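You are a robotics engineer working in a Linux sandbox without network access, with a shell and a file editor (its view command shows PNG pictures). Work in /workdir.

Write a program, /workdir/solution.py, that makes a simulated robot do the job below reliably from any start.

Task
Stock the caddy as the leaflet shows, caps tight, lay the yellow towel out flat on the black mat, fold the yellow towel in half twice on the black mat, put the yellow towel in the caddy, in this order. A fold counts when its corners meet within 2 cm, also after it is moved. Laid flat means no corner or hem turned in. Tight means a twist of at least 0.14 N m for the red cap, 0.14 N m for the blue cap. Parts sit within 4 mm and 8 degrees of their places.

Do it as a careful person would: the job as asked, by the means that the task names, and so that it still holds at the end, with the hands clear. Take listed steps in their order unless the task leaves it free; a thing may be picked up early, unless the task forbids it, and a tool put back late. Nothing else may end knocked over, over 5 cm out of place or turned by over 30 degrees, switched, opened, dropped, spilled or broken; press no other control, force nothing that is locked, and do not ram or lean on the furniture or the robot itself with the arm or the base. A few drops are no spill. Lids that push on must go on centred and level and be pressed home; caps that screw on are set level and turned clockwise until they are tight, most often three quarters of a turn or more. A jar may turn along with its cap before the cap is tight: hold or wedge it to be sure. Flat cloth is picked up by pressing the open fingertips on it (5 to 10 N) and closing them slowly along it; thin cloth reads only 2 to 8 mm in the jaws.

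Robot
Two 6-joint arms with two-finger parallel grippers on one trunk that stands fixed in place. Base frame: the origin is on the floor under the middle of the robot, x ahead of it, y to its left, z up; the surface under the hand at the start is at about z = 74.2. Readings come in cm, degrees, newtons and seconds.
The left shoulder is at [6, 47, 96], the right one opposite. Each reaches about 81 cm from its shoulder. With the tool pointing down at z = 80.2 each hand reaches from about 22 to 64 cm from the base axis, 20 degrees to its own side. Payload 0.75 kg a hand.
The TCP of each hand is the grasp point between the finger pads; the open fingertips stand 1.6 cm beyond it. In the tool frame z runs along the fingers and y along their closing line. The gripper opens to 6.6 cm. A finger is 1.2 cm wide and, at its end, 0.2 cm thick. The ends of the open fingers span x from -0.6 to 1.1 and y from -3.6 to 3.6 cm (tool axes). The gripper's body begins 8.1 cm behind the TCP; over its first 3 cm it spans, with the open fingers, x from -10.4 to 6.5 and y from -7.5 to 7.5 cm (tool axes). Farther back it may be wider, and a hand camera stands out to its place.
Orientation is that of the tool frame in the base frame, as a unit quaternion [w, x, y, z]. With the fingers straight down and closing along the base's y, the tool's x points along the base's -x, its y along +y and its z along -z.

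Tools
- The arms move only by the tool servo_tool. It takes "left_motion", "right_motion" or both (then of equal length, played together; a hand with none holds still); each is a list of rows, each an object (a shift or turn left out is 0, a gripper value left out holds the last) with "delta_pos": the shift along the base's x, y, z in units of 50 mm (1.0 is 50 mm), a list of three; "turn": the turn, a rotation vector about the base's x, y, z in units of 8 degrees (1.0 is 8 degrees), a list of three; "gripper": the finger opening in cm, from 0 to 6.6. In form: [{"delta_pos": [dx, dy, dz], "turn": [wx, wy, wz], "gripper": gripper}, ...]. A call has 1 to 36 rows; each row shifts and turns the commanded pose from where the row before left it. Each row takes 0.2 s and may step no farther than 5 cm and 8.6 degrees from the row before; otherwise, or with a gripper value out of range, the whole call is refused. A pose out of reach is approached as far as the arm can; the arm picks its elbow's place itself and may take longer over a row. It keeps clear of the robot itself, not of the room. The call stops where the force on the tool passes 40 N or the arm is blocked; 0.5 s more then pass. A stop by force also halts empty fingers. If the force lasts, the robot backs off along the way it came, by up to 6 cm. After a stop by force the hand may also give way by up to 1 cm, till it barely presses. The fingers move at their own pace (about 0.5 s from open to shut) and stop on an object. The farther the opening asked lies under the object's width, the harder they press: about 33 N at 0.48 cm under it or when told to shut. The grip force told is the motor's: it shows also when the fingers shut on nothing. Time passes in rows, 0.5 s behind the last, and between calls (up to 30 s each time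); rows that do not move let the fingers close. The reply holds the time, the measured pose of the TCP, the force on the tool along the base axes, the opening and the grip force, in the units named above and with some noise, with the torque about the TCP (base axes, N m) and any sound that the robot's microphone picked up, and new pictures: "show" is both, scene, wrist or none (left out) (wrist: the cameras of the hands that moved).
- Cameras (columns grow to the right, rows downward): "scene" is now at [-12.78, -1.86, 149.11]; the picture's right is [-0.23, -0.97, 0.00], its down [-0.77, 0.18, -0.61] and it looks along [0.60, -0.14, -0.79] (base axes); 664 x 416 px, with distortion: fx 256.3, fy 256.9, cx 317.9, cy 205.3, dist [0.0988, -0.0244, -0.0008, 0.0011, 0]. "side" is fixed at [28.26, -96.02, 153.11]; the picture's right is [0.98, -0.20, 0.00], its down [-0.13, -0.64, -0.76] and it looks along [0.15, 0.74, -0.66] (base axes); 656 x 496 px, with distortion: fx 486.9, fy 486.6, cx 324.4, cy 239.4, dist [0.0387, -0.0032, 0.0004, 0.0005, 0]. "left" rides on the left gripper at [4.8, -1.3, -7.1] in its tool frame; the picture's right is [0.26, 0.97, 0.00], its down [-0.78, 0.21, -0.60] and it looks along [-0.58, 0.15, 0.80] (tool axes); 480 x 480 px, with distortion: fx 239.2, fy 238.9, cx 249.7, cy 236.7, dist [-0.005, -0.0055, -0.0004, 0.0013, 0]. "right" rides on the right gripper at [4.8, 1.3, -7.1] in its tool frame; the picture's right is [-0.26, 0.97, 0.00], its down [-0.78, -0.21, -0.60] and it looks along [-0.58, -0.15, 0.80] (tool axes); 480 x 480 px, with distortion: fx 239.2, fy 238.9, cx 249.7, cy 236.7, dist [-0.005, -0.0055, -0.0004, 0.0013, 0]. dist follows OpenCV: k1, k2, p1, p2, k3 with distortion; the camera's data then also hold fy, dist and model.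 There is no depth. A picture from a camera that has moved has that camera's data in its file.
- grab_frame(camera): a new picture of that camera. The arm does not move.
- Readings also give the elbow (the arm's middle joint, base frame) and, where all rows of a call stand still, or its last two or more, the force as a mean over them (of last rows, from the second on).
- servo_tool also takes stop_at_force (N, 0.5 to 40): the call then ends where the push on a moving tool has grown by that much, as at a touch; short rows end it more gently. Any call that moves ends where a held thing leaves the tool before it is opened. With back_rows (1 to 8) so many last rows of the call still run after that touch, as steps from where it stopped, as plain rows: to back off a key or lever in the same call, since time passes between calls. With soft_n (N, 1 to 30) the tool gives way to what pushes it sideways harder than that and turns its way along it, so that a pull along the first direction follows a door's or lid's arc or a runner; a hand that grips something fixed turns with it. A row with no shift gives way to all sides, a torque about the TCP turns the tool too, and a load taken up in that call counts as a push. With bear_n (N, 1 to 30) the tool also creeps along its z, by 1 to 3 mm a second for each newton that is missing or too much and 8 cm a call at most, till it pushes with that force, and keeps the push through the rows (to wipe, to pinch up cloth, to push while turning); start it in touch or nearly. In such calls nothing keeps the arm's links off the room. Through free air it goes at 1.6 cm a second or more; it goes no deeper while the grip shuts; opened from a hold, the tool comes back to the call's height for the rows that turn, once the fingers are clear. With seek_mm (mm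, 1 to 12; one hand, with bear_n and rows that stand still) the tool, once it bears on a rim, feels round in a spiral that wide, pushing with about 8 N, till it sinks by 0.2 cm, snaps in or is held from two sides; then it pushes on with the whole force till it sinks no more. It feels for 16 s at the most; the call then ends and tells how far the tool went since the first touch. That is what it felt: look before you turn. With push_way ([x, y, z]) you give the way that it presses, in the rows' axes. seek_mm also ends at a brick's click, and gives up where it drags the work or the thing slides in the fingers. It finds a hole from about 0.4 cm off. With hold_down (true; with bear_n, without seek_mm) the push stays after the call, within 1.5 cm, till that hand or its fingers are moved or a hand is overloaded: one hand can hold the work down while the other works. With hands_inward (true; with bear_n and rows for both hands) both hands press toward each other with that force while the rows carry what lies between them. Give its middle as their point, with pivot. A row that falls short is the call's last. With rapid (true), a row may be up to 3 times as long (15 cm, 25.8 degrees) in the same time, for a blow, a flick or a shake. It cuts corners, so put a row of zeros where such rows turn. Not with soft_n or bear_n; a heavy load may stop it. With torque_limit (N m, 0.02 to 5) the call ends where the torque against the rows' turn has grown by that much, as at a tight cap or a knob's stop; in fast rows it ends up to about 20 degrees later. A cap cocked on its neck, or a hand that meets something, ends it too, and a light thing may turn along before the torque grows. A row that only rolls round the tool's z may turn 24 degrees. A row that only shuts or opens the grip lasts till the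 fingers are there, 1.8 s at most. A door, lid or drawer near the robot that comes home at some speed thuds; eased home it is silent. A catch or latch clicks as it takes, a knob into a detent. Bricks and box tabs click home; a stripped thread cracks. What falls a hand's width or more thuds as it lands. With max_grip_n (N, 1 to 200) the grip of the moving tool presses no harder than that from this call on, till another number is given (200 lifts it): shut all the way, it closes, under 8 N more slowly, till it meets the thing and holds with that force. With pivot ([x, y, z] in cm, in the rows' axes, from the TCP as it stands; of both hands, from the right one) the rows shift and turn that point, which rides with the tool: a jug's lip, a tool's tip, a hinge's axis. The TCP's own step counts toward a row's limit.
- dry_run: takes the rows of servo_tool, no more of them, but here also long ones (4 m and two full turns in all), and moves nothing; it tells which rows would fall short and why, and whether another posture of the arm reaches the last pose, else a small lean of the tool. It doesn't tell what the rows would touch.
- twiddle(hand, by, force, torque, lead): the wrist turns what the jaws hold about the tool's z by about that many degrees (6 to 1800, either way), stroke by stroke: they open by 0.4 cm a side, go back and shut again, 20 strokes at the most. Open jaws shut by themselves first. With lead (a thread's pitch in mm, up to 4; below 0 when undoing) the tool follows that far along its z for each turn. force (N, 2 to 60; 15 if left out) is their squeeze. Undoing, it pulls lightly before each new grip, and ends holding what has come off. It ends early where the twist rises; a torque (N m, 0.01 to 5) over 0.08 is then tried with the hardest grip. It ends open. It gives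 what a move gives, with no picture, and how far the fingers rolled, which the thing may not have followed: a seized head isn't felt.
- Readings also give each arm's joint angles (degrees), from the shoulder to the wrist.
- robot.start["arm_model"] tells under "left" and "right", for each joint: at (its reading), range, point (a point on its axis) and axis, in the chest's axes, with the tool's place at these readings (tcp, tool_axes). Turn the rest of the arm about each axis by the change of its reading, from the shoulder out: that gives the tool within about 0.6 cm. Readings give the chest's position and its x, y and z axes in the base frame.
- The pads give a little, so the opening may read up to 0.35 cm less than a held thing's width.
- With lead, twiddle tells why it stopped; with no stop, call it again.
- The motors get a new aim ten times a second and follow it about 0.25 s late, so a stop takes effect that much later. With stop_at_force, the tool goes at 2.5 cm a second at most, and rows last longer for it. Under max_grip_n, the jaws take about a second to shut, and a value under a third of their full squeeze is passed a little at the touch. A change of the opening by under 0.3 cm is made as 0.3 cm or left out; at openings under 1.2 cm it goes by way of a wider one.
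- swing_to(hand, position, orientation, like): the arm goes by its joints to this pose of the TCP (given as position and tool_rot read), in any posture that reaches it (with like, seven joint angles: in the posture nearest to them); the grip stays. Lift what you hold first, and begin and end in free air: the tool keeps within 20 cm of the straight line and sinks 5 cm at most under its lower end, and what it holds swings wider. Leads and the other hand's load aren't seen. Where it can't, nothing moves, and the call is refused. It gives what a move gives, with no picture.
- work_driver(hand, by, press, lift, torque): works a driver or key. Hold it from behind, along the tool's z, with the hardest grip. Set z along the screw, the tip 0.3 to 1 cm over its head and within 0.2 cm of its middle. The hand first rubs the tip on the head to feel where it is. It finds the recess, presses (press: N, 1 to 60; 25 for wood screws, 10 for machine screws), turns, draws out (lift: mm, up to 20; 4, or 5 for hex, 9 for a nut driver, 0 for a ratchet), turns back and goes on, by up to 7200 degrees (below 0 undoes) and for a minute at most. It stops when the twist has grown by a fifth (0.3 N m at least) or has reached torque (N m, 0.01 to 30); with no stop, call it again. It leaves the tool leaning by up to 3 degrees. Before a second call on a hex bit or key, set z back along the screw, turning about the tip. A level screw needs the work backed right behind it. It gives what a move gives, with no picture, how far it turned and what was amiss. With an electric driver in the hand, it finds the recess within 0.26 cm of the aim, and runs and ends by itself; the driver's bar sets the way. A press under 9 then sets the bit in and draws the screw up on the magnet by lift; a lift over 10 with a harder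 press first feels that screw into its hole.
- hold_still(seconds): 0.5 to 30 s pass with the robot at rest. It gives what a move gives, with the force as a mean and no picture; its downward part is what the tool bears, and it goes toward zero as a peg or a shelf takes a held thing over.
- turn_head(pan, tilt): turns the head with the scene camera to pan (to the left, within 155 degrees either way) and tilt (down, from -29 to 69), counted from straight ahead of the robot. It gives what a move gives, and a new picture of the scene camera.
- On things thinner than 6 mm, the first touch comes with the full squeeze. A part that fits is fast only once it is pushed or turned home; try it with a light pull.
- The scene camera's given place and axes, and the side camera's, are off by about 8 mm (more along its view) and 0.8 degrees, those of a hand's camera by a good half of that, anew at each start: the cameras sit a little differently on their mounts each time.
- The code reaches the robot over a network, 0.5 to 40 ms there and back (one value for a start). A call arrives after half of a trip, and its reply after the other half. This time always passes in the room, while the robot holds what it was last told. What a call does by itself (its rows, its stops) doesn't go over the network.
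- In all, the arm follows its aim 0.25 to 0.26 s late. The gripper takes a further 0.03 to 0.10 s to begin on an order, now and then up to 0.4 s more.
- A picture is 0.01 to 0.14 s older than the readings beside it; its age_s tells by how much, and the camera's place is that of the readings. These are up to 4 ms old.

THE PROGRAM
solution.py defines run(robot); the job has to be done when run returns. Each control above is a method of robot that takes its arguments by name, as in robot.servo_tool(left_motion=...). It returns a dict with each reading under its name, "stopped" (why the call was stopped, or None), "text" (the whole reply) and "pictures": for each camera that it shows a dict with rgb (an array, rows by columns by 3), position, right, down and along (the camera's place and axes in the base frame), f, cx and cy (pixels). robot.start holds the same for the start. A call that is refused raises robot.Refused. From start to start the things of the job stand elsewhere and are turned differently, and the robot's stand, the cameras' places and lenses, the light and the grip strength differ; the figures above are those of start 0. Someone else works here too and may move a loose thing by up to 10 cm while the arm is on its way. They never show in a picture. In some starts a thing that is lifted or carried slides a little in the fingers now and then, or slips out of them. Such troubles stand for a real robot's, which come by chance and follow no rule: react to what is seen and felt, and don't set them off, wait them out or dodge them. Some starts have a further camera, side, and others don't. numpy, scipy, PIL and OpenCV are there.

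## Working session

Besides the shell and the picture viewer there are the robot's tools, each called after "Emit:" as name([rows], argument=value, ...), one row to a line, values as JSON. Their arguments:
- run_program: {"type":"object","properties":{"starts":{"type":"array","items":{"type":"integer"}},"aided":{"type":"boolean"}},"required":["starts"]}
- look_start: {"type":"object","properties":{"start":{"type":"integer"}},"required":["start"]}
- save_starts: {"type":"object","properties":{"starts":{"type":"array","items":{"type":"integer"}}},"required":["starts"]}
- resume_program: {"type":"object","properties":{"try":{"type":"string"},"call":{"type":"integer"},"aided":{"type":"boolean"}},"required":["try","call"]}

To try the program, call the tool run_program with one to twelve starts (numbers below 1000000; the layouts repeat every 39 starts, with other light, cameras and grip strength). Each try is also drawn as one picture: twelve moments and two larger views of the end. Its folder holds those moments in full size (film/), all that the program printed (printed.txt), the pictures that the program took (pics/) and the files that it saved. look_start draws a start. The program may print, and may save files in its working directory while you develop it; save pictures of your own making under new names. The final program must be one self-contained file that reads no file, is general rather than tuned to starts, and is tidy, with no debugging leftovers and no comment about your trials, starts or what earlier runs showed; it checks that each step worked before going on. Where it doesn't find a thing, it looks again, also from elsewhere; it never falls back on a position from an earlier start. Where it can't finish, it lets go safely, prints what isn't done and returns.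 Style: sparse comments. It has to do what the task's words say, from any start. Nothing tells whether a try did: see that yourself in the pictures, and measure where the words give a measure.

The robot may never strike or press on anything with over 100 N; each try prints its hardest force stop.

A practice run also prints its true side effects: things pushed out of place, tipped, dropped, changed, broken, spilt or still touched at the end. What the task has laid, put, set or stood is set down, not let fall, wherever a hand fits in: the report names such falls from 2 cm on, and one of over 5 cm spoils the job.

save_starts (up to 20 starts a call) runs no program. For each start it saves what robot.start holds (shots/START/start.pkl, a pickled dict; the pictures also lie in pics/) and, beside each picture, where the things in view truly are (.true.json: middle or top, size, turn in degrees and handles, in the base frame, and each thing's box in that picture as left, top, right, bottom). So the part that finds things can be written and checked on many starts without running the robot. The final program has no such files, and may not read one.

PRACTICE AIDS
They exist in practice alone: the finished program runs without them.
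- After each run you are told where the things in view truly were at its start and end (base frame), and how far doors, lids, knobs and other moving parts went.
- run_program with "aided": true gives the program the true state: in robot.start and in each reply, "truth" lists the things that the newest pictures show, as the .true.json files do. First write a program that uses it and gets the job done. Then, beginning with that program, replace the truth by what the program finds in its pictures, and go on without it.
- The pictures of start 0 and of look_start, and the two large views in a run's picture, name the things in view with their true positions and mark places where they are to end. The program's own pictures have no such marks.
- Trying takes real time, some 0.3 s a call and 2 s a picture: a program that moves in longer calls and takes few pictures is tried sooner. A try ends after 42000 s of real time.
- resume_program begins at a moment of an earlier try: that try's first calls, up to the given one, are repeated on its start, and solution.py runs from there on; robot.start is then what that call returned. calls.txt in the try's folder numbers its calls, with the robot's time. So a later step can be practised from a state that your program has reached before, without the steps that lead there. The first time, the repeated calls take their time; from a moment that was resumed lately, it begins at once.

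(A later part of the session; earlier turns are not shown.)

```bash
cd /workdir && cat src/50_cloth.py
```

```text
# ---------------------------------------------------------------- the towel

TOWEL = 32.0
CLOTH = MAT_TOP + 0.2
NIPPED, RELEASE = 0.06, 2.2
STEPS = {1: 0.12, 2: 0.45, 4: 0.68}
TABLETOP = Chart((16, -72), (76, 58), 0.25)


class Shape:
    """The towel's outline, seen from above."""

    def __init__(self, chart, contour):
        self.cell = chart.cell
        self.rim = np.column_stack([chart.low + contour[:, 0, ::-1] * chart.cell, np.full(len(contour), CLOTH)])
        self.inside = chart.xy[cv2.drawContours(np.zeros(chart.xy.shape[:2], np.uint8), [contour], 0, 1, -1) > 0]
        self.area = len(self.inside) * chart.cell ** 2

    def around(self, point, radius=3.5):
        """The bearing into the cloth from a point of its rim, and the angle that it fills there."""
        near = self.inside[np.linalg.norm(self.inside - point[:2], axis=1) < radius]
        return bearing(near.mean(0) - point[:2]), 360 * len(near) * self.cell ** 2 / (math.pi * radius ** 2)

    def nearest(self, point):
        return self.rim[np.linalg.norm(self.rim - point, axis=1).argmin()]

    def entry(self, point, way):
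        """Where the line through `point` along the bearing `way` enters the cloth."""
        offsets = self.rim - point
        aside = abs(offsets @ heading(way + 90))
        depths = offsets[aside < aside.min() + 0.6] @ heading(way)
        return point + np.median(depths[depths < depths.min() + 1.5]) * heading(way)

    def squared(self, point, way):
        """Where the two edges cross that meet near `point`; a corner itself may be curled."""
        for side in (1, -1, 1):
            along, across = way + 45 * side, way - 45 * side
            point = point + (self.entry(point + 3 * heading(across), along) - point) @ heading(along) * heading(along)
        return point

    def tip(self, way, near=None, within=4.0):
        """The point of the rim that lies farthest back against the bearing `way`."""
        depth = self.rim @ heading(way)
        if near is not None:
            depth = depth + 3 * np.maximum(np.linalg.norm(self.rim - near, axis=1) - within, 0)
        return self.rim[depth.argmin()]

    def corners(self):
        """Near right, far right, far left and near left, and the bearing of the sides that run ahead."""
        ahead = wrap(cv2.minAreaRect(self.rim[:, :2].astype(np.float32))[2], 90)
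        return [self.tip(ahead + 45 + 90 * k) for k in range(4)], ahead

    def stray(self, corners):
        """How far the rim strays from the quadrilateral."""
        polygon = np.array(corners, np.float32)[:, :2].copy()
        return max(abs(cv2.pointPolygonTest(polygon, (float(x), float(y)), True)) for x, y, _ in self.rim)


def spot_towel(view, chart=TABLETOP):
    hue = chart.lay(view, view.share["yellow"], CLOTH) > 0.5
    if hue.sum() * chart.cell ** 2 < 3:
        return None
    paint = chart.lay(view, view.field["yellow"], CLOTH)
    mask = (hue & (paint > 0.3 * np.median(paint[hue]))).astype(np.uint8)
    return Shape(chart, max(cv2.findContours(mask, cv2.RETR_EXTERNAL, cv2.CHAIN_APPROX_NONE)[0], key=cv2.contourArea))


class Hold:
    """A pinch at a point of the rim: at a "tip", a "square" corner or an "edge". `way` leads from there into the cloth.

    The inner finger stands `depth` in along the bearing `into`; the outer one pushes the rim up against it."""

    def __init__(self, point, way, kind="tip", into=None, depth=3.0, aside=0.0, yaw=None, layers=1, lean=6):
        self.point, self.way, self.kind, self.layers, self.lean = point, way, kind, layers, lean
        self.into = way if into is None else into
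        self.yaw = self.into + 90 if yaw is None else yaw
        self.grip, self.opening, self.step = depth * heading(self.into) + aside, depth + 0.9, STEPS[layers]

    def deepen(self):
        more = min(0.8, WIDE_OPEN - self.opening)
        self.grip, self.opening, self.step = self.grip + 0.8 * more * heading(self.into), self.opening + more, self.step + 0.12

    def dip(self, opening):
        """The tilt that has the outer finger on the mat while the inner one stands on the layers."""
        return min(math.degrees(self.step / opening), 14)

    def standing(self, arm):
        middle = at_height(self.point + self.grip - self.opening / 2 * heading(self.into), MAT_TOP)
        return arm.standing(middle, self.yaw, self.lean, self.into, self.dip(self.opening))

    def pose(self, arm):
        pose = self.standing(arm)[0]
        if pose is None:
            raise Failure(f"the {arm.name} hand can't reach the towel")
        return pose

    def find(self, view, within=3.5):
        shape = spot_towel(view, Chart(self.point - 9, self.point + 9, 0.1))
        if shape is None:
            raise Failure("the towel is not where it was")
        point = shape.entry(self.point, self.way) if self.kind == "edge" else shape.tip(self.way, self.point, within)
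        if self.kind == "square":
            point = min(shape.squared(point, self.way), point, key=lambda one: span(one, point) > 2)
        if span(point, self.point) > within + 2:
            raise Failure("the towel is not where it was")
        note("find", point, point - self.point, wrap(shape.around(point)[0] - self.way), shape.around(point)[1])  #dbg
        self.point = point


def fingertips(arm):
    return arm.pose.at(TIP)


class Folder:
    def __init__(self, rig, mat, bay):
        self.rig, self.mat, self.bay = rig, mat, bay
        self.near = mat.p[0] - MAT_SIZE[0] / 2
        self.held, self.slants = {}, {}

    def holding(self, arm, point, turn):
        return arm.facing(point, 0, turn, TIP, *self.slants.get(arm, ()))

    def survey(self):
        shape = self.rig.search(spot_towel, "towel")
        report("survey", shape)  #dbg
        return shape

    def glance(self):
        shape = spot_towel(self.rig.overview())
        if shape is None:
            raise Failure("the towel is not in sight")
        report("glance", shape)  #dbg
        return shape

    def sweep(self, ways, dips, width, force, steps):
        """Bears down and takes the jaws to `width`, while the finger on the side that `ways` points to stands still."""
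        rig, left = self.rig, steps
        while left > 0:
            rows = {}
            for arm, way in ways.items():
                side = arm.pose.R[:, 1] * np.sign(arm.pose.R[:, 1] @ heading(way))
                roll = np.cross(side, UP) * np.clip(dips[arm] - math.degrees(side[2]), -8, 8) / steps
                side = at_height(side, 0)
                widths = np.linspace(arm.width, max(width, 1.3), left + 1).tolist() + [0.0] * (width == 0)
                shift, out = side * (arm.width - width) / 2, heading(arm.outward(arm.read.p))
                slack = at_height(arm.read.p - arm.aim.p + 0.15 * unit(shift) + 0.4 * out * np.clip(2 * unit(shift) @ out, -1, 1), 0)
                rows[arm] = [{"delta_pos": (slack / 5).tolist()}, {"delta_pos": [0, 0, 0]}] + [
                    {"delta_pos": (side * (before - after) / 10).tolist(), "turn": (roll / 8 * (after > 0)).tolist(), "gripper": after}
                    for before, after in zip(widths, widths[1:])] + [{"gripper": width}]
                arm.aim = arm.aim.nudged(np.r_[slack + shift, left * roll])
            was = {arm: fingertips(arm) + arm.width / 2 * heading(way) for arm, way in ways.items()}  #dbg
            reply = rig.play(rows, bear_n=force, push_way=DOWN, max_grip_n=200)
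            note("sweep", *(arm.width for arm in ways), "anchor slid", *(fingertips(arm) + arm.width / 2 * heading(way) - was[arm] for arm, way in ways.items()), (reply["stopped"] or "")[:60])  #dbg
            left = left - 1 if reply["stopped"] and any(abs(arm.width - width) > 0.9 for arm in ways) else 0

    def touch(self, goals, force):
        self.rig.steer({arm: goal.raised(3) for arm, goal in goals.items()}, step=2.0)
        self.rig.descend(goals, 1.4, 0.5)
        self.rig.press(goals, force, 4)
        note("pressed", *(arm.pose.to(goal)[:3] for arm, goal in goals.items()), *(fingertips(arm) for arm in goals))  #dbg

    def pinch(self, holds):
        rig, missing = self.rig, dict(holds)
        for _ in range(3):
            rig.travel({arm: hold.pose(arm).raised(7) for arm, hold in missing.items()}, 88, grip=WIDE_OPEN)
            for arm, hold in missing.items():
                hold.find(rig.look(arm))
            rig.play({arm: [{"gripper": hold.opening}] for arm, hold in missing.items()})
            self.touch({arm: hold.pose(arm) for arm, hold in missing.items()}, 6)
            grips = {arm: at_height(fingertips(arm) - hold.point, 0) + hold.opening / 2 * heading(hold.into)
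                     for arm, hold in missing.items()}
            self.sweep({arm: hold.into for arm, hold in missing.items()}, {arm: hold.dip(2.0) for arm, hold in missing.items()}, 0, 6, 3)
            for arm in missing: snap(rig, arm, "shut")  #dbg
            lifted = {arm: [arm.pose.raised(3)] for arm in missing}
            for _ in range(2):
                with suppress(Failure):
                    rig.move(lifted, step=0.8)
                    break
            for arm, hold in list(missing.items()):
                note("grip", grips[arm], arm.width, LOG[-1]["reply"][arm.name + "_finger_force"])  #dbg
                if NIPPED < arm.width < 1.4:
                    missing.pop(arm).grip = grips[arm]
                    self.held[arm] = fingertips(arm), wrap(bearing(arm.pose.R[:, 1]) - 90 - arm.outward(hold.point))
                else:
                    hold.deepen()
            if not missing:
                return
        raise Failure("the towel doesn't come into the fingers")

    def iron(self, strokes):
        """For each (corner, bearing, distance): one finger holds the cloth that far behind the corner, the other wipes it out."""
        goals = {arm: arm.standing(at_height(corner - distance * heading(way), MAT_TOP), way - 90 * arm.side, into=way, dip=OPT["irondip"])[0]
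                 for arm, (corner, way, distance) in strokes.items()}
        self.rig.travel({arm: goal.raised(5) for arm, goal in goals.items()}, 82, grip=0)
        self.touch(goals, 2)
        for arm in goals: snap(self.rig, arm, "anchored")  #dbg
        self.sweep({arm: way + 180 for arm, (_, way, _) in strokes.items()}, dict.fromkeys(goals, -OPT["irondip"]), WIDE_OPEN, 2, 7)
        for arm in goals: snap(self.rig, arm, "swept")  #dbg
        self.rig.move({arm: [arm.pose.raised(7)] for arm in goals}, step=2.0)
        for arm in goals: snap(self.rig, arm, "ironed")  #dbg

    def lead(self, ways, step=3.0):
        """Leads the fingertips that hold the towel along straight legs, given as (point, yaw)."""
        paths = {arm: [] for arm in ways}
        for stops in zip(*ways.values()):
            excess = sum(heading(arm.outward(point)) * max(norm(point - arm.shoulder) - FULL_REACH, 0)
                         for arm, (point, _) in zip(ways, stops))
            stops = [(point - excess, yaw) for point, yaw in stops]
            turns = {arm: self.held[arm][1] if yaw is None else np.clip(wrap(yaw - arm.outward(point)), -150, 150)
                     for arm, (point, yaw) in zip(ways, stops)}
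            count = max(1, *(math.ceil(max(norm(point - self.held[arm][0]) / step, abs(turns[arm] - self.held[arm][1]) / 40))
                             for arm, (point, _) in zip(ways, stops)))
            for arm, (point, _) in zip(ways, stops):
                (start, was), turn = self.held[arm], turns[arm]
                paths[arm] += [self.holding(arm, start + (point - start) * k, was + (turn - was) * k)
                               for k in np.arange(1, count + 1) / count]
                self.held[arm] = point, turn
        self.rig.move(paths, step=4.9)
        note("led", *(fingertips(arm) for arm in ways), *(arm.width for arm in self.held))  #dbg
        if not all(NIPPED < arm.width < 1.4 for arm in self.held):
            raise Failure("the towel is not in the fingers")

    def release(self, *arms, at=None, rise=0.4, lift=7.0):
        rig = self.rig
        goals = {arm: self.holding(arm, at_height((at or {}).get(arm, self.held[arm][0]), MAT_TOP + rise), self.held[arm][1])
                 for arm in arms}
        rig.descend(goals, 0.8, 0.0)
        if at:
            rig.settle(goals, 0.3, 2)
        for arm in arms: snap(rig, arm, "down")  #dbg
        rig.jaws(arms, RELEASE)
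        note("open", *(fingertips(arm) - goal.at(TIP) for arm, goal in goals.items()))  #dbg
        for arm in arms:
            del self.held[arm]
        self.guide({arm: goal.at(TIP) + lift * UP for arm, goal in goals.items()})
        for arm in arms: snap(rig, arm, "freed")  #dbg

    def guide(self, points):
        """Takes empty fingertips to these points and keeps the way that they face."""
        self.rig.steer({arm: self.holding(arm, point, wrap(bearing(arm.pose.R[:, 1]) - 90 - arm.outward(point)))
                        for arm, point in points.items()}, step=2.0)

    def drop(self):
        """After a failure: whatever is still held is lowered onto the table and let go."""
        for arm in self.held:
            self.held[arm] = fingertips(arm), self.held[arm][1]
        for arm in [arm for arm in self.held if arm.width < NIPPED]:
            del self.held[arm]
        if self.held:
            spots = {arm: vec(np.clip(point[0], self.near + 12, self.near + 24), arm.side * np.clip(arm.side * point[1], 4, 24), CLOTH + 3)
                     for arm, (point, _) in self.held.items()}
            self.rig.travel({arm: arm.facing(spot, 4, self.held[arm][1], TIP) for arm, spot in spots.items()}, 84)
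            self.held = {arm: (spot, self.held[arm][1]) for arm, spot in spots.items()}
            self.release(*self.held)
        self.rig.jaws(self.rig.arms, 3.0)

    def trail(self, arm):
        """Hangs the towel from one hand and draws it out across the table, so that a corner trails."""
        point, x = self.held[arm][0], self.near + 14
        start = vec(x, -14 * arm.side, CLOTH + 47)
        self.lead({arm: [(0.75 * at_height(point, CLOTH + 26) + 0.25 * at_height(start, CLOTH + 26), None),
                         (start, -70 * arm.side), (start, None)]}, 4.5)
        snap(self.rig, None, "hang")  #dbg
        self.lead({arm: [(vec(x, 8 * arm.side, CLOTH + 32), None), (vec(x, 31 * arm.side, CLOTH + 11), -70 * arm.side)]})
        shape = self.glance()
        tail = shape.tip(90 * arm.side)
        return shape, Hold(tail, shape.around(tail)[0])

    def beside(self, arm, shape, tail):
        """A hold on one of the edges that meet at the tail."""
        count, options = len(shape.rim), []
        for step in (1, -1):
            rim = shape.rim[(np.linalg.norm(shape.rim - tail.point, axis=1).argmin() + step * np.arange(count)) % count]
            rim = rim[:(np.linalg.norm(rim - tail.point, axis=1) > 9.5).argmax() + 1]
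            bend = abs(np.cross(unit(rim[-1] - rim[0]), rim - rim[0])[:, 2]).max()
            hold = Hold(rim[-1], shape.around(rim[-1])[0], "edge")
            options.append((hold.standing(arm)[1] + 25 * bend, step, hold))
            note("beside", rim[-1], bend, options[-1][0])  #dbg
        return min(options)[2]

    def lay(self, start, way, apart, depth, end=2.0):
        """Both hands hang the towel over `start` and lay it down, going along the bearing `way`."""
        ahead, across = heading(way), heading(wrap(way, 180) + 90)
        legs = [(0, depth + 6), (0, depth + 6), (0, depth + 2), (0.3, depth - 4), (0.85, 3 + end), (1, end)]
        ways = {}
        for arm in self.rig.arms:
            base, yaw = at_height(start, CLOTH) + across * arm.side * apart / 2, bearing(-across * arm.side) + OPT["yaw"] * arm.side
            first = 0.7 * at_height(self.held[arm][0], CLOTH + 18) + 0.3 * (base + 18 * UP)
            ways[arm] = [(first, None)] + [(base + ahead * share * (depth + 4) + height * UP, yaw) for share, height in legs]
        self.lead({arm: way[:3] for arm, way in ways.items()}, 4.0)
        snap(self.rig, None, "hang")  #dbg
        self.lead({arm: way[3:] for arm, way in ways.items()})
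        return {arm: way[-1][0] for arm, way in ways.items()}

    def apart(self):
        return norm(self.held[self.rig.left][0] - self.held[self.rig.right][0])

    def lay_away(self, apart):
        self.lay(vec(self.near + 3, -3, 0), 0, apart, TOWEL - 3)
        self.release(*self.rig.arms)

    def spread(self, shape):
        """Gets two neighbouring corners into the hands, and lays the towel open by them."""
        rig, options = self.rig, []
        for point in shape.rim[::4]:
            way, angle = shape.around(point)
            if angle < 150:
                arm = min(rig.arms, key=lambda one: span(point, one.shoulder))
                cost = angle + 6 * max(span(point, arm.shoulder) - 58, 0) + 60 * sum(span(point, p) < 3 for p in self.tried)
                options.append((cost - 4 * span(point, shape.inside.mean(0)), len(options), arm, Hold(point, way)))
        arm, hold = min(options)[2:]
        self.tried.append(hold.point)
        self.pinch({arm: hold})
        for swaps_left in (2, 1, 0):
            other = rig.arms[arm is rig.left]
            shape, tail = self.trail(arm)
            note("kite", norm(fingertips(arm) - tail.point), tail.point, tail.way, shape.around(tail.point)[1])  #dbg
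            if norm(fingertips(arm) - tail.point) > 1.15 * TOWEL or not swaps_left:
                break
            self.lead({arm: [(vec(self.near + 14, 26 * arm.side, CLOTH + 2), None)]})
            self.release(arm)
            rig.park(arm)
            self.pinch({other: tail})
            arm = other
        self.pinch({other: self.beside(other, shape, tail)})
        way = -15 * other.side
        self.lay(vec(self.near + 3, 9 * other.side, 0), way, self.apart(), 0.82 * TOWEL, 3.0)
        self.release(other)
        rig.park(other)
        shape = self.glance()
        corner = shape.tip(way)
        hold = Hold(corner, shape.around(corner)[0])
        note("second", corner, hold.way, shape.around(corner)[1], norm(corner - fingertips(arm)))  #dbg
        self.pinch({other: hold})
        self.lay_away(np.clip(self.apart(), 24, TOWEL - 3))

    def near_holds(self, corners, ahead):
        if OPT["hem"]:  #dbg
            return {arm: Hold(corner, ahead - 45 * arm.side, inset=1.7 * heading(ahead) + 1.3 * heading(ahead - 90 * arm.side), yaw=ahead - 90 * arm.side, opening=3.0) for arm, corner in zip(self.rig.arms, (corners[3], corners[0]))}  #dbg
        return {arm: Hold(corner, ahead - 45 * arm.side, inset=1.9 * heading(ahead - 45 * arm.side), opening=3.2)
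                for arm, corner in zip(self.rig.arms, (corners[3], corners[0]))}

    def flatten(self):
        """Gives the corners and the bearing of the towel, once it lies flat on the mat."""
        self.tried = []
        for _ in range(OPT["rounds"]):
            try:
                shape = self.survey()
                corners, ahead = shape.corners()
                sides = [span(corners[k - 1], corners[k]) for k in range(4)]
                diagonals = [span(corners[k], corners[k + 2]) / math.sqrt(2) for k in (0, 1)]
                angles = [shape.around(corner)[1] for corner in corners]
                on_mat = all((abs(self.mat.local(corner)[:2]) < vec(*MAT_SIZE) / 2).all() for corner in corners)
                note("state", shape.area, ahead, vec(*sides), vec(*diagonals), vec(*angles), shape.stray(corners), on_mat)  #dbg
                flat = min(sides + diagonals) > max(TOWEL - 4, max(sides + diagonals) - 2.5) and shape.stray(corners) < 1.3 and max(angles) < 120
                if flat and on_mat and abs(ahead) < 12 and corners[3][1] < 6:
                    return corners, ahead
                holds = self.near_holds(corners, ahead)
                if sides[0] < TOWEL - 8 or shape.area < 0.65 * TOWEL ** 2 or any(hold.standing(arm)[1] > 60 for arm, hold in holds.items()):
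                    self.spread(shape)
                    continue
                self.pinch(holds)
                if sides[0] < TOWEL - 4 or max(angles[0], angles[3]) > 122:
                    self.lay_away(self.apart())
                else:
                    y = np.clip(-13, self.mat.p[1] - 3.5, self.mat.p[1] + 4)
                    ends = self.lay(vec(self.near + TOWEL + 4.7, y, 0), 180, self.apart() - 0.3, TOWEL - 3)
                    self.release(*self.rig.arms, at=ends)
            except Failure as failure:
                note("FAIL", failure)  #dbg
                self.drop()
        raise Failure("the towel doesn't come to lie flat")

    def drape(self, holds, angle, line):
        """Hangs the towel and turns it by `angle`, draws its lower half onto the mat with the hem at `line`,
        and brings the held edge back onto that hem. So the held corners need not turn over."""
        middle, turn, ways, marks = sum(hold.point for hold in holds.values()) / 2, rot(0, 0, angle), {}, {}
        for arm, hold in holds.items():
            was, ahead = heading(hold.into), heading(hold.into + angle)
            depth = hold.grip @ was
            length, offset = TOWEL + 1.4 - depth, hold.point + hold.grip - depth * was - middle
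            start, end = middle + 14 * was, line - 7 * ahead
            legs = [(-7, length + 3)] * 3 + [(-6, length - 0.5), (3, length - 3), (11, length - 6.5), (22, 16.5),
                                             (20, 12), (15, 12), (6.5, 6)]
            ways[arm] = [(middle + offset + 6 * was + 14 * UP, hold.yaw)]
            ways[arm] += [(start + (end - start) * k + rot(0, 0, k * angle) @ offset + (length + 3) * UP, hold.yaw + k * angle)
                          for k in (0, 0.25, 0.5, 0.75)]
            ways[arm] += [(line + turn @ offset + by * ahead + height * UP, hold.yaw + angle) for by, height in legs]
            marks[arm] = Hold(line + turn @ (hold.point - middle), hold.way + angle)
        self.lead({arm: stops[:8] for arm, stops in ways.items()}, 3.0)
        snap(self.rig, None, "hang")  #dbg
        self.lead({arm: stops[8:13] for arm, stops in ways.items()}, 2.0)
        snap(self.rig, None, "drawn")  #dbg
        self.lead({arm: stops[13:] for arm, stops in ways.items()}, 2.0)
        snap(self.rig, None, "over")  #dbg
        for arm, mark in marks.items():
            mark.find(self.rig.look(arm))
        one, other = (mark.point for mark in marks.values())
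        first, second = (hold.point for hold in holds.values())
        turn = rot(0, 0, bearing(one - other) - bearing(first - second))
        ends = {arm: (one + other) / 2 + turn @ (hold.point + hold.grip - 0.9 * heading(hold.into) - middle) for arm, hold in holds.items()}
        note("ends", *ends.values())  #dbg
        self.lead({arm: [(at_height(end, CLOTH + 2.2), ways[arm][-1][1])] for arm, end in ends.items()}, 1.5)
        self.release(*holds, at=ends, rise=0.9, lift=5.0)

    def fold_once(self, corners, ahead):
        """Leaves a strip that runs ahead, with the corners on its right."""
        holds = {arm: Hold(corner, ahead - 45 * arm.side, "square", ahead, 2.4, 1.2 * heading(ahead - 90 * arm.side), ahead - 90)
                 for arm, corner in zip(self.rig.arms, (corners[3], corners[0]))}
        self.pinch(holds)
        line = vec(max(self.near + 18, 44), min(self.mat.p[1] + 4.3, -17), CLOTH)
        if OPT["worst"]: line = vec(46.5, -18.7, CLOTH)  #dbg
        self.drape(holds, 90 - ahead, line)

    def fold_again(self, corners, ahead):
        """Takes the near end of the strip over onto the far one. The hands work close together, so they lean apart."""
        left, right = self.rig.arms
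        along, across = heading(ahead), heading(ahead + 90)
        holds = {right: Hold(corners[0], ahead + 45, "square", ahead, OPT["depth"], OPT["aside"] * across, ahead + 90, 2),
                 left: Hold(corners[3], ahead - 45, "tip", ahead, 2.4, -1.0 * across, ahead - 90, 2, 33)}
        self.pinch({right: holds[right]})
        self.lead({right: [(at_height(self.held[right][0], CLOTH + 4), None)]})
        snap(self.rig, right, "lifted")  #dbg
        self.slants = {arm: (-34 * arm.side * across, None) for arm in holds}
        self.lead({right: [(at_height(self.held[right][0], CLOTH + 3), ahead + 90)]})
        self.rig.steer({right: self.holding(right, *self.held[right])})
        snap(self.rig, right, "leant")  #dbg
        self.pinch({left: holds[left]})
        draw = (max(self.near + 5, 33) - np.mean(corners, 0)[0]) * along
        marks = {left: Hold(corners[2] + draw, ahead - 135), right: Hold(corners[1] + draw, ahead + 135)}
        spine = np.mean(corners, 0) + draw
        starts = {arm: at_height(hold.point + hold.grip, CLOTH) for arm, hold in holds.items()}
        legs = [(-10.5, 10.5), (-5, 12), (1, 12), (TOWEL / 2 - 6, 5.5)]
        ways = {arm: [(start + ((spine - start) @ along + by) * along + height * UP, holds[arm].yaw) for by, height in legs]
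                for arm, start in starts.items()}
        self.lead({arm: stops[:1] for arm, stops in ways.items()}, 2.0)
        snap(self.rig, None, "drawn")  #dbg
        self.lead({arm: stops[1:] for arm, stops in ways.items()}, 2.0)
        snap(self.rig, None, "over")  #dbg
        ends = {}
        for arm, mark in marks.items():
            mark.find(self.rig.look(arm))
            ends[arm] = mark.point + holds[arm].grip @ across * across - OPT["short"] * along
            note("end", mark.point, holds[arm].grip, ends[arm])  #dbg
        self.lead({arm: [(at_height(end, CLOTH + 3), holds[arm].yaw)] for arm, end in ends.items()}, 1.5)
        self.release(*holds, at=ends, rise=1.3, lift=5.0)
        self.guide({arm: fingertips(arm) + vec(0, 10 * arm.side, 4) for arm in holds})
        self.slants = {}

    def stow(self, corners, ahead):
        """Carries the towel by its middle, where all layers are joined, so that its corners trail together."""
        arm = self.rig.right
        self.pinch({arm: Hold(corners[3], ahead - 45, depth=OPT["sdepth"], yaw=ahead + 45, layers=4)})
        start, floor, slope, length = self.held[arm][0], at_height(self.bay, CADDY_FLOOR), heading(-135), 18.5
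        self.lead({arm: [(at_height(start + 2 * heading(ahead - 45), CLOTH + 12), None), (at_height(start + 7 * heading(ahead - 45), CLOTH + length + 7), None)]}, 2.0)
        snap(self.rig, None, "up")  #dbg
        self.lead({arm: [(floor - 9.5 * slope + (length + 7) * UP, 135)] + [(floor - 9.5 * slope + (length + 2) * UP, 135)] * 2}, 2.0)
        snap(self.rig, None, "hang")  #dbg
        self.lead({arm: [(floor + by * slope + height * UP, 135) for by, height in ((-8.5, length), (-2, length - 2.5), (4, length - 7), (7, 6), (7.5, 2.5))]}, 1.5)
        snap(self.rig, None, "laid")  #dbg
        self.release(arm, rise=1.2)
        self.survey()
```

```bash
cd /workdir && cat src/10_base.py src/30_rig.py
```

```text
"""Stocks the caddy, then lays out, folds and stows the towel. Centimetres, degrees, newtons."""
import math
from collections import namedtuple
from contextlib import suppress

import cv2
import numpy as np
from scipy.ndimage import map_coordinates
from scipy.optimize import least_squares
from scipy.spatial.transform import Rotation

TABLE, MAT_TOP, CADDY_TOP, CADDY_FLOOR = 74.0, 74.2, 77.65, 74.4
MAT_SIZE = (42.0, 44.0)
RING_INNER, RING_OUTER, RING_SPACING, RINGS_TO_BAY = 2.514, 3.175, 11.58, 14.47
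BOTTLE_RADIUS, NECK_RADIUS, MOUTH_RADIUS = 2.4, 1.7, 1.45
BOTTLE_HEIGHT, SHOULDER_HEIGHT, LABEL_HEIGHT = 8.6, 6.3, 5.85
CAP_RADIUS, CAP_HEIGHT = 2.1, 1.6
COLOURS = ("red", "blue")

UPPER_ARM, FOREARM, HAND, UPPER_ARM_BEND = 30.58, 30.0, 19.97, 11.25
FULL_REACH, WIDE_OPEN = 79.0, 6.6
JOINT_SLACK = np.array([0.15, 0.9, 0.6, 0.0, 0.3, 0.1])
UP = np.array([0.0, 0.0, 1.0])
DOWN = [0, 0, -1]
TIP = np.array([0.3, 0.0, 1.6])
# One finger's outline as its camera sees it: tool frame, y counted from the pad.
FINGER = np.array([[1.264, 1.41, -1.0], [0.827, 0.016, 1.6], [-0.211, 0.0, 1.6], [-1.109, 0.24, -1.0]])
# The gripper's body (tool frame), and the front edge (x, z) of the platform that it must stay clear of.
BODY = np.array([[x, y, -8.1] for x in (-10.4, 6.5) for y in (-7.5, 7.5)])
PLATFORM = (19.0, 82.0)


class Failure(Exception):
    """A step did not work."""


# ---------------------------------------------------------------- geometry

def vec(*values):
    return np.array(values, float)


def norm(v):
    return float(np.linalg.norm(v))


def unit(v):
    return np.asarray(v, float) / max(norm(v), 1e-9)


def at_height(point, z):
    return vec(point[0], point[1], z)


def span(a, b):
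    return math.hypot(a[0] - b[0], a[1] - b[1])


def heading(angle):
    return vec(math.cos(math.radians(angle)), math.sin(math.radians(angle)), 0)


def bearing(v):
    return math.degrees(math.atan2(v[1], v[0]))


def wrap(angle, period=360.0):
    return (angle + period / 2) % period - period / 2


def rot(x, y, z):
    return Rotation.from_rotvec([x, y, z], degrees=True).as_matrix()


def rotvec(matrix):
    return Rotation.from_matrix(matrix).as_rotvec(degrees=True)


def ramp(value, low, high):
    return np.clip((value - low) / (high - low), 0, 1)


def tool(yaw, lean=0.0):
    """Fingers down, their tips swung out by `lean` toward `yaw`; they close across that way."""
    return rot(0, 0, yaw) @ rot(0, -lean, 0) @ np.diag([-1.0, 1.0, -1.0])


def circle(radius, z=0.0, count=48):
    a = np.linspace(0, 2 * np.pi, count, endpoint=False)
    return np.column_stack([radius * np.cos(a), radius * np.sin(a), np.full(count, z)])


def line(a, b, count, margin=0.04):
    return np.asarray(a, float) + np.subtract(b, a) * np.linspace(margin, 1 - margin, count)[:, None]


class Pose(namedtuple("Pose", "p R")):
    def at(self, local):
        return self.p + np.asarray(local) @ self.R.T

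    def local(self, point):
        return (np.asarray(point) - self.p) @ self.R

    def carry(self, other):
        return Pose(self.at(other.p), self.R @ other.R)

    def relative(self, other):
        return Pose(self.local(other.p), self.R.T @ other.R)

    def shifted(self, shift):
        return Pose(self.p + shift, self.R)

    def raised(self, rise):
        return self.shifted(rise * UP)

    def nudged(self, change):
        return Pose(self.p + change[:3], rot(*change[3:]) @ self.R)

    def to(self, other):
        return np.r_[other.p - self.p, rotvec(other.R @ self.R.T)]


def placing(local, point, R):
    """The pose with axes R that brings its own point `local` to `point`."""
    return Pose(point - R @ local, R)


def upright(point, yaw=0.0):
    return Pose(np.asarray(point, float), rot(0, 0, yaw))


# ---------------------------------------------------------------- the robot

def camera_pose(picture):
    axes = np.column_stack([picture["right"], picture["down"], picture["along"]])
    return Pose(vec(*picture["position"]), Rotation.from_matrix(axes).as_matrix())


class Arm:
    """`read` and `aim` are poses as the motors count them; all others are true poses."""

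    def __init__(self, name, side):
        self.name, self.side, self.shoulder = name, side, vec(6, 47 * side, 96)
        self.offsets, self.drift = np.zeros(6), np.zeros(6)
        self.mount = self.cast = self.read = self.aim = self.width = None
        self.parked = Pose(vec(22, 54 * side, 106), tool(15 * side))

    def joints(self, pose):
        wrist = pose.p - HAND * pose.R[:, 2] - self.shoulder
        d = min(norm(wrist), UPPER_ARM + FOREARM - 1e-6)
        inner = math.degrees(math.acos((UPPER_ARM ** 2 + d * d - FOREARM ** 2) / (2 * UPPER_ARM * d)))
        bend = math.degrees(math.acos((d * d - UPPER_ARM ** 2 - FOREARM ** 2) / (2 * UPPER_ARM * FOREARM)))
        upper = math.degrees(math.atan2(math.hypot(*wrist[:2]), wrist[2])) - inner
        hand = (rot(0, 0, bearing(wrist)) @ rot(0, upper + bend, 0)).T @ pose.R
        roll, pitch = bearing(hand[:, 2]), math.degrees(math.acos(np.clip(hand[2, 2], -1, 1)))
        if abs(roll) > 90:
            roll, pitch = wrap(roll + 180), -pitch
        twist = bearing(((rot(0, 0, roll) @ rot(0, pitch, 0)).T @ hand)[:, 0])
        return vec(bearing(wrist), upper - UPPER_ARM_BEND, bend + UPPER_ARM_BEND, roll, pitch, twist)

    def forward(self, q):
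        upper, fore = (rot(0, 0, q[0]) @ rot(0, angle, 0) for angle in (q[1] + UPPER_ARM_BEND, q[1] + q[2]))
        R = fore @ rot(0, 0, q[3]) @ rot(0, q[4], 0) @ rot(0, 0, q[5])
        return Pose(self.shoulder + UPPER_ARM * upper[:, 2] + FOREARM * fore[:, 2] + HAND * R[:, 2], R)

    @property
    def pose(self):
        return self.forward(self.joints(self.read) + self.offsets)

    def reaches(self, pose):
        q, body = self.joints(pose), pose.at(BODY)
        clear = not (body[:, [0, 2]] < PLATFORM).all(1).any()
        return clear and -95 < q[1] < 66 and 32 < q[2] < 165 and 12 < q[4] < 120 and abs(q[5]) < 165

    def outward(self, point):
        return bearing(point - self.shoulder)

    def facing(self, point, lean=0.0, turn=0.0, local=0 * TIP, slant=0 * UP, toward=None):
        """The pose with `local` at `point` and the least lean, from `lean` on, that is in reach."""
        way = self.outward(point)
        for angle in np.arange(lean, 100, 2.0):
            tilt = slant + angle * heading(way if toward is None else toward)
            pose = placing(local, point, rot(*np.cross(tilt, UP)) @ tool(way + turn))
            if self.reaches(pose):
                return pose
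        raise Failure(f"the {self.name} hand can't reach that far")

    def standing(self, point, yaw, best=6, into=0.0, dip=0.0):
        """The pose with both fingertips at `point` that faces as nearly `yaw` as the reach allows, and its cost.

        It is tilted by `dip`, so that the finger toward the bearing `into` stands higher than the other."""
        options = [(abs(wrap(turn, 180)) + 0.8 * abs(lean - best) + 20 * (abs(turn) > 90), turn, lean)
                   for turn in range(-180, 180, 10) for lean in range(-30, 37, 3)
                   if abs(wrap(yaw + turn - self.outward(point))) < 150]
        for cost, turn, lean in sorted(options):
            pose = placing(TIP, point, rot(*dip * heading(into - 90)) @ tool(yaw + turn, lean))
            if self.reaches(pose) and self.reaches(pose.raised(7)):
                return pose, cost
        return None, math.inf


class Rig:
    def __init__(self, robot):
        self.robot = robot
        self.arms = self.left, self.right = Arm("left", 1), Arm("right", -1)
        self.scene_error, self.scene_cast = np.zeros(6), None
        self.note(robot.start)
        for arm in self.arms:
            arm.aim = arm.read

    def note(self, reply):
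        for arm in self.arms:
            w, x, y, z = reply[arm.name + "_tool_rot"]
            arm.read = Pose(vec(*reply[arm.name + "_position"]), Rotation.from_quat([x, y, z, w]).as_matrix())
            arm.width = reply[arm.name + "_grip_width"]
        return reply

    def play(self, rows, **options):
        count = len(next(iter(rows.values())))
        for first in range(0, count, 36):
            motions = {arm.name + "_motion": rows[arm][first:first + 36] for arm in rows}
            reply = self.note(self.robot.servo_tool(**motions, **options))
            LOG[-1]["aim"] = {arm.name: tuple(arm.aim) for arm in self.arms}  #dbg
            if reply["stopped"]:
                break
        for arm in rows:
            if reply["stopped"]:
                arm.aim = arm.read
            elif "bear_n" in options:
                arm.aim = Pose(at_height(arm.aim.p, arm.read.p[2]), arm.aim.R)
        return reply

    def command(self, paths, step=4.5, grip=None, **options):
        """Takes the arms, in step with each other, through poses as the motors count them."""
        rows = {arm: [] for arm in paths}
        for goals in zip(*paths.values()):
            legs = [(goal.p - arm.aim.p, rotvec(goal.R @ arm.aim.R.T)) for arm, goal in zip(paths, goals)]
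            sweep = 24.0 if options.get("rapid") else 8.4
            count = max(max(1, math.ceil(norm(shift) / step), math.ceil(norm(turn) / sweep)) for shift, turn in legs)
            for arm, goal, (shift, turn) in zip(paths, goals, legs):
                row = {"delta_pos": (shift / count / 5).tolist(), "turn": (turn / count / 8).tolist()}
                if grip is not None:
                    row["gripper"] = grip
                rows[arm] += [row] * count
                way = arm.joints(goal) - arm.joints(arm.aim)
                arm.aim, arm.drift = goal, np.clip(arm.drift + way / (JOINT_SLACK + 0.01), -1, 1)
        reply = self.play(rows, **options)
        if reply["stopped"] and not {"bear_n", "torque_limit", "stop_at_force"} & set(options):
            raise Failure(reply["stopped"])
        return reply

    def move(self, paths, **options):
        return self.command({arm: [arm.forward(arm.joints(pose) - arm.offsets) for pose in path]
                             for arm, path in paths.items()}, **options)

    def steer(self, goals, **options):
        """Moves each joint by what is left of its way, and by its slack where it turns round."""
        aims = {}
        for arm, goal in goals.items():
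            way = arm.joints(goal) - arm.offsets - arm.joints(arm.read)
            slack = JOINT_SLACK * (np.sign(way) - arm.drift) * 0.6 * (abs(way) > 0.15)
            aims[arm] = [arm.forward(arm.joints(arm.aim) + way + slack)]
        return self.command(aims, **options)

    def descend(self, goals, *rises):
        for rise in rises:
            if rise == rises[-1] or any(arm.pose.p[2] > goal.p[2] + rise + 0.2 for arm, goal in goals.items()):
                self.steer({arm: goal.raised(rise) for arm, goal in goals.items()}, step=2.0)

    def settle(self, goals, tolerance, tries=3):
        for _ in range(tries):
            if max(norm(goal.p - arm.pose.p) for arm, goal in goals.items()) > tolerance:
                self.steer(goals)

    def travel(self, goals, height, **options):
        """Up, across at no less than `height`, and down."""
        paths = {}
        for arm, goal in goals.items():
            start, end = (pose.raised(max(height - pose.p[2], 0)) for pose in (arm.pose, goal))
            start, end = (pose if arm.reaches(pose) else arm.facing(pose.p) for pose in (start, end))
            middle = Pose((start.p + end.p) / 2, arm.forward((arm.joints(start) + arm.joints(end)) / 2).R)
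            paths[arm] = [start, middle, end, goal, goal]
        self.move(paths, **options)
        for arm in goals:
            arm.aim = arm.aim.nudged(0.5 * arm.aim.to(arm.read))

    def jaws(self, arms, *widths, **options):
        return self.play({arm: [{"gripper": float(width)} for width in widths] for arm in arms}, **options)

    def press(self, arms, force, rows, **options):
        return self.play({arm: [{"delta_pos": [0, 0, 0]}] * rows for arm in arms}, bear_n=force, push_way=DOWN, **options)

    def park(self, *arms, **options):
        goals = {arm: arm.parked for arm in arms if norm(arm.pose.p - arm.parked.p) > 4}
        if goals:
            self.travel(goals, 96, **options)

    def picture(self, camera):
        return self.robot.grab_frame(camera=camera)["pictures"][camera]

    def look(self, arm, hide_fingers=True):
        view = View(self.picture(arm.name), arm.pose.carry(arm.mount), arm.cast)
        if hide_fingers:
            view.hide_fingers(arm.pose, arm.width)
        return view

    def overview(self):
        picture = self.picture("scene")
        return View(picture, camera_pose(picture).nudged(self.scene_error), self.scene_cast)

    def search(self, find, name):
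        """Looks over the worktop from the head, then from the hands, till find(view) gives something."""
        self.park(*self.arms)
        found = find(self.overview())
        for arm, y in ((self.left, 30), (self.left, 8), (self.right, -18), (self.right, -48)):
            if found is None:
                self.travel({arm: arm.facing(vec(40, y, 106))}, 96)
                found = find(self.look(arm))
                self.park(arm)
        if found is None:
            raise Failure(f"the {name} is not in sight")
        return found

    def calibrate(self):
        """Finds the mat, and from its edges how far the joints and the cameras are off."""
        self.move({arm: [arm.pose.raised(8), arm.parked] for arm in self.arms}, grip=WIDE_OPEN)
        for pan, tilt in ((-25, 40), (15, 40), (-6, 48))[::-1]:
            picture = self.note(self.robot.turn_head(pan=pan, tilt=tilt))["pictures"]["scene"]
            self.scene_cast = colour_cast(picture["rgb"])
            scene = View(picture, camera_pose(picture), self.scene_cast)
            mat = spot_mat(scene)
            if mat:
                break
        else:
            raise Failure("the black mat is not in sight")
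        shots = [shot for arm in self.arms for shot in self.shots_of_mat(arm, mat)]

        def model(x):
            placed = upright(mat.p + vec(x[0], x[1], 0), x[2])
            edges = mat_edges(scene, placed, scene.pose.nudged(x[3:9]))
            for arm, q, view in shots:
                offsets = x[9:15] if arm is self.left else x[15:21]
                edges += mat_edges(view, placed, arm.forward(q + offsets).carry(arm.mount))
            return edges

        spread = [2, 2, 1.5] + [0.9] * 6 + [0.7, 1, 1, 1.5, 1.5, 4] * 2
        x, quality = fit_edges(model, spread, (40, 30, 20, 12, 7, 4, 3))
        note("cal", x, quality, mat.p + vec(x[0], x[1], 0) - truth("black mat", "top"))  #dbg
        self.scene_error, self.left.offsets, self.right.offsets = x[3:9], x[9:15], x[15:21]
        return upright(mat.p + vec(x[0], x[1], 0), x[2])

    def shots_of_mat(self, arm, mat):
        taken = []
        for swing, turn, z in ((-8, 20, 101), (10, -20, 95), (0, 0, 90)):
            way = heading(arm.outward(mat.p) + swing * arm.side)
            point = at_height(arm.shoulder + way * min(span(mat.p, arm.shoulder) - 8, 50), z)
            self.travel({arm: arm.facing(point, -8, turn * arm.side)}, 96)
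            taken.append((arm.read, self.picture(arm.name)))
        self.park(arm)
        read, picture = taken[0]
        rgb = np.mean([shot["rgb"] for _, shot in taken], 0).astype(np.uint8)
        arm.cast = colour_cast(np.vstack([shot["rgb"] for _, shot in taken]))
        arm.mount = fit_mount(View({**picture, "rgb": rgb}, read.relative(camera_pose(picture)), arm.cast), arm.width)
        note("mount", arm.name, arm.mount.p)  #dbg
        shots = []
        for read, picture in taken:
            view = View(picture, read.carry(arm.mount), arm.cast)
            view.hide_fingers(read, arm.width)
            shots.append((arm, arm.joints(read), view))
        return shots
```

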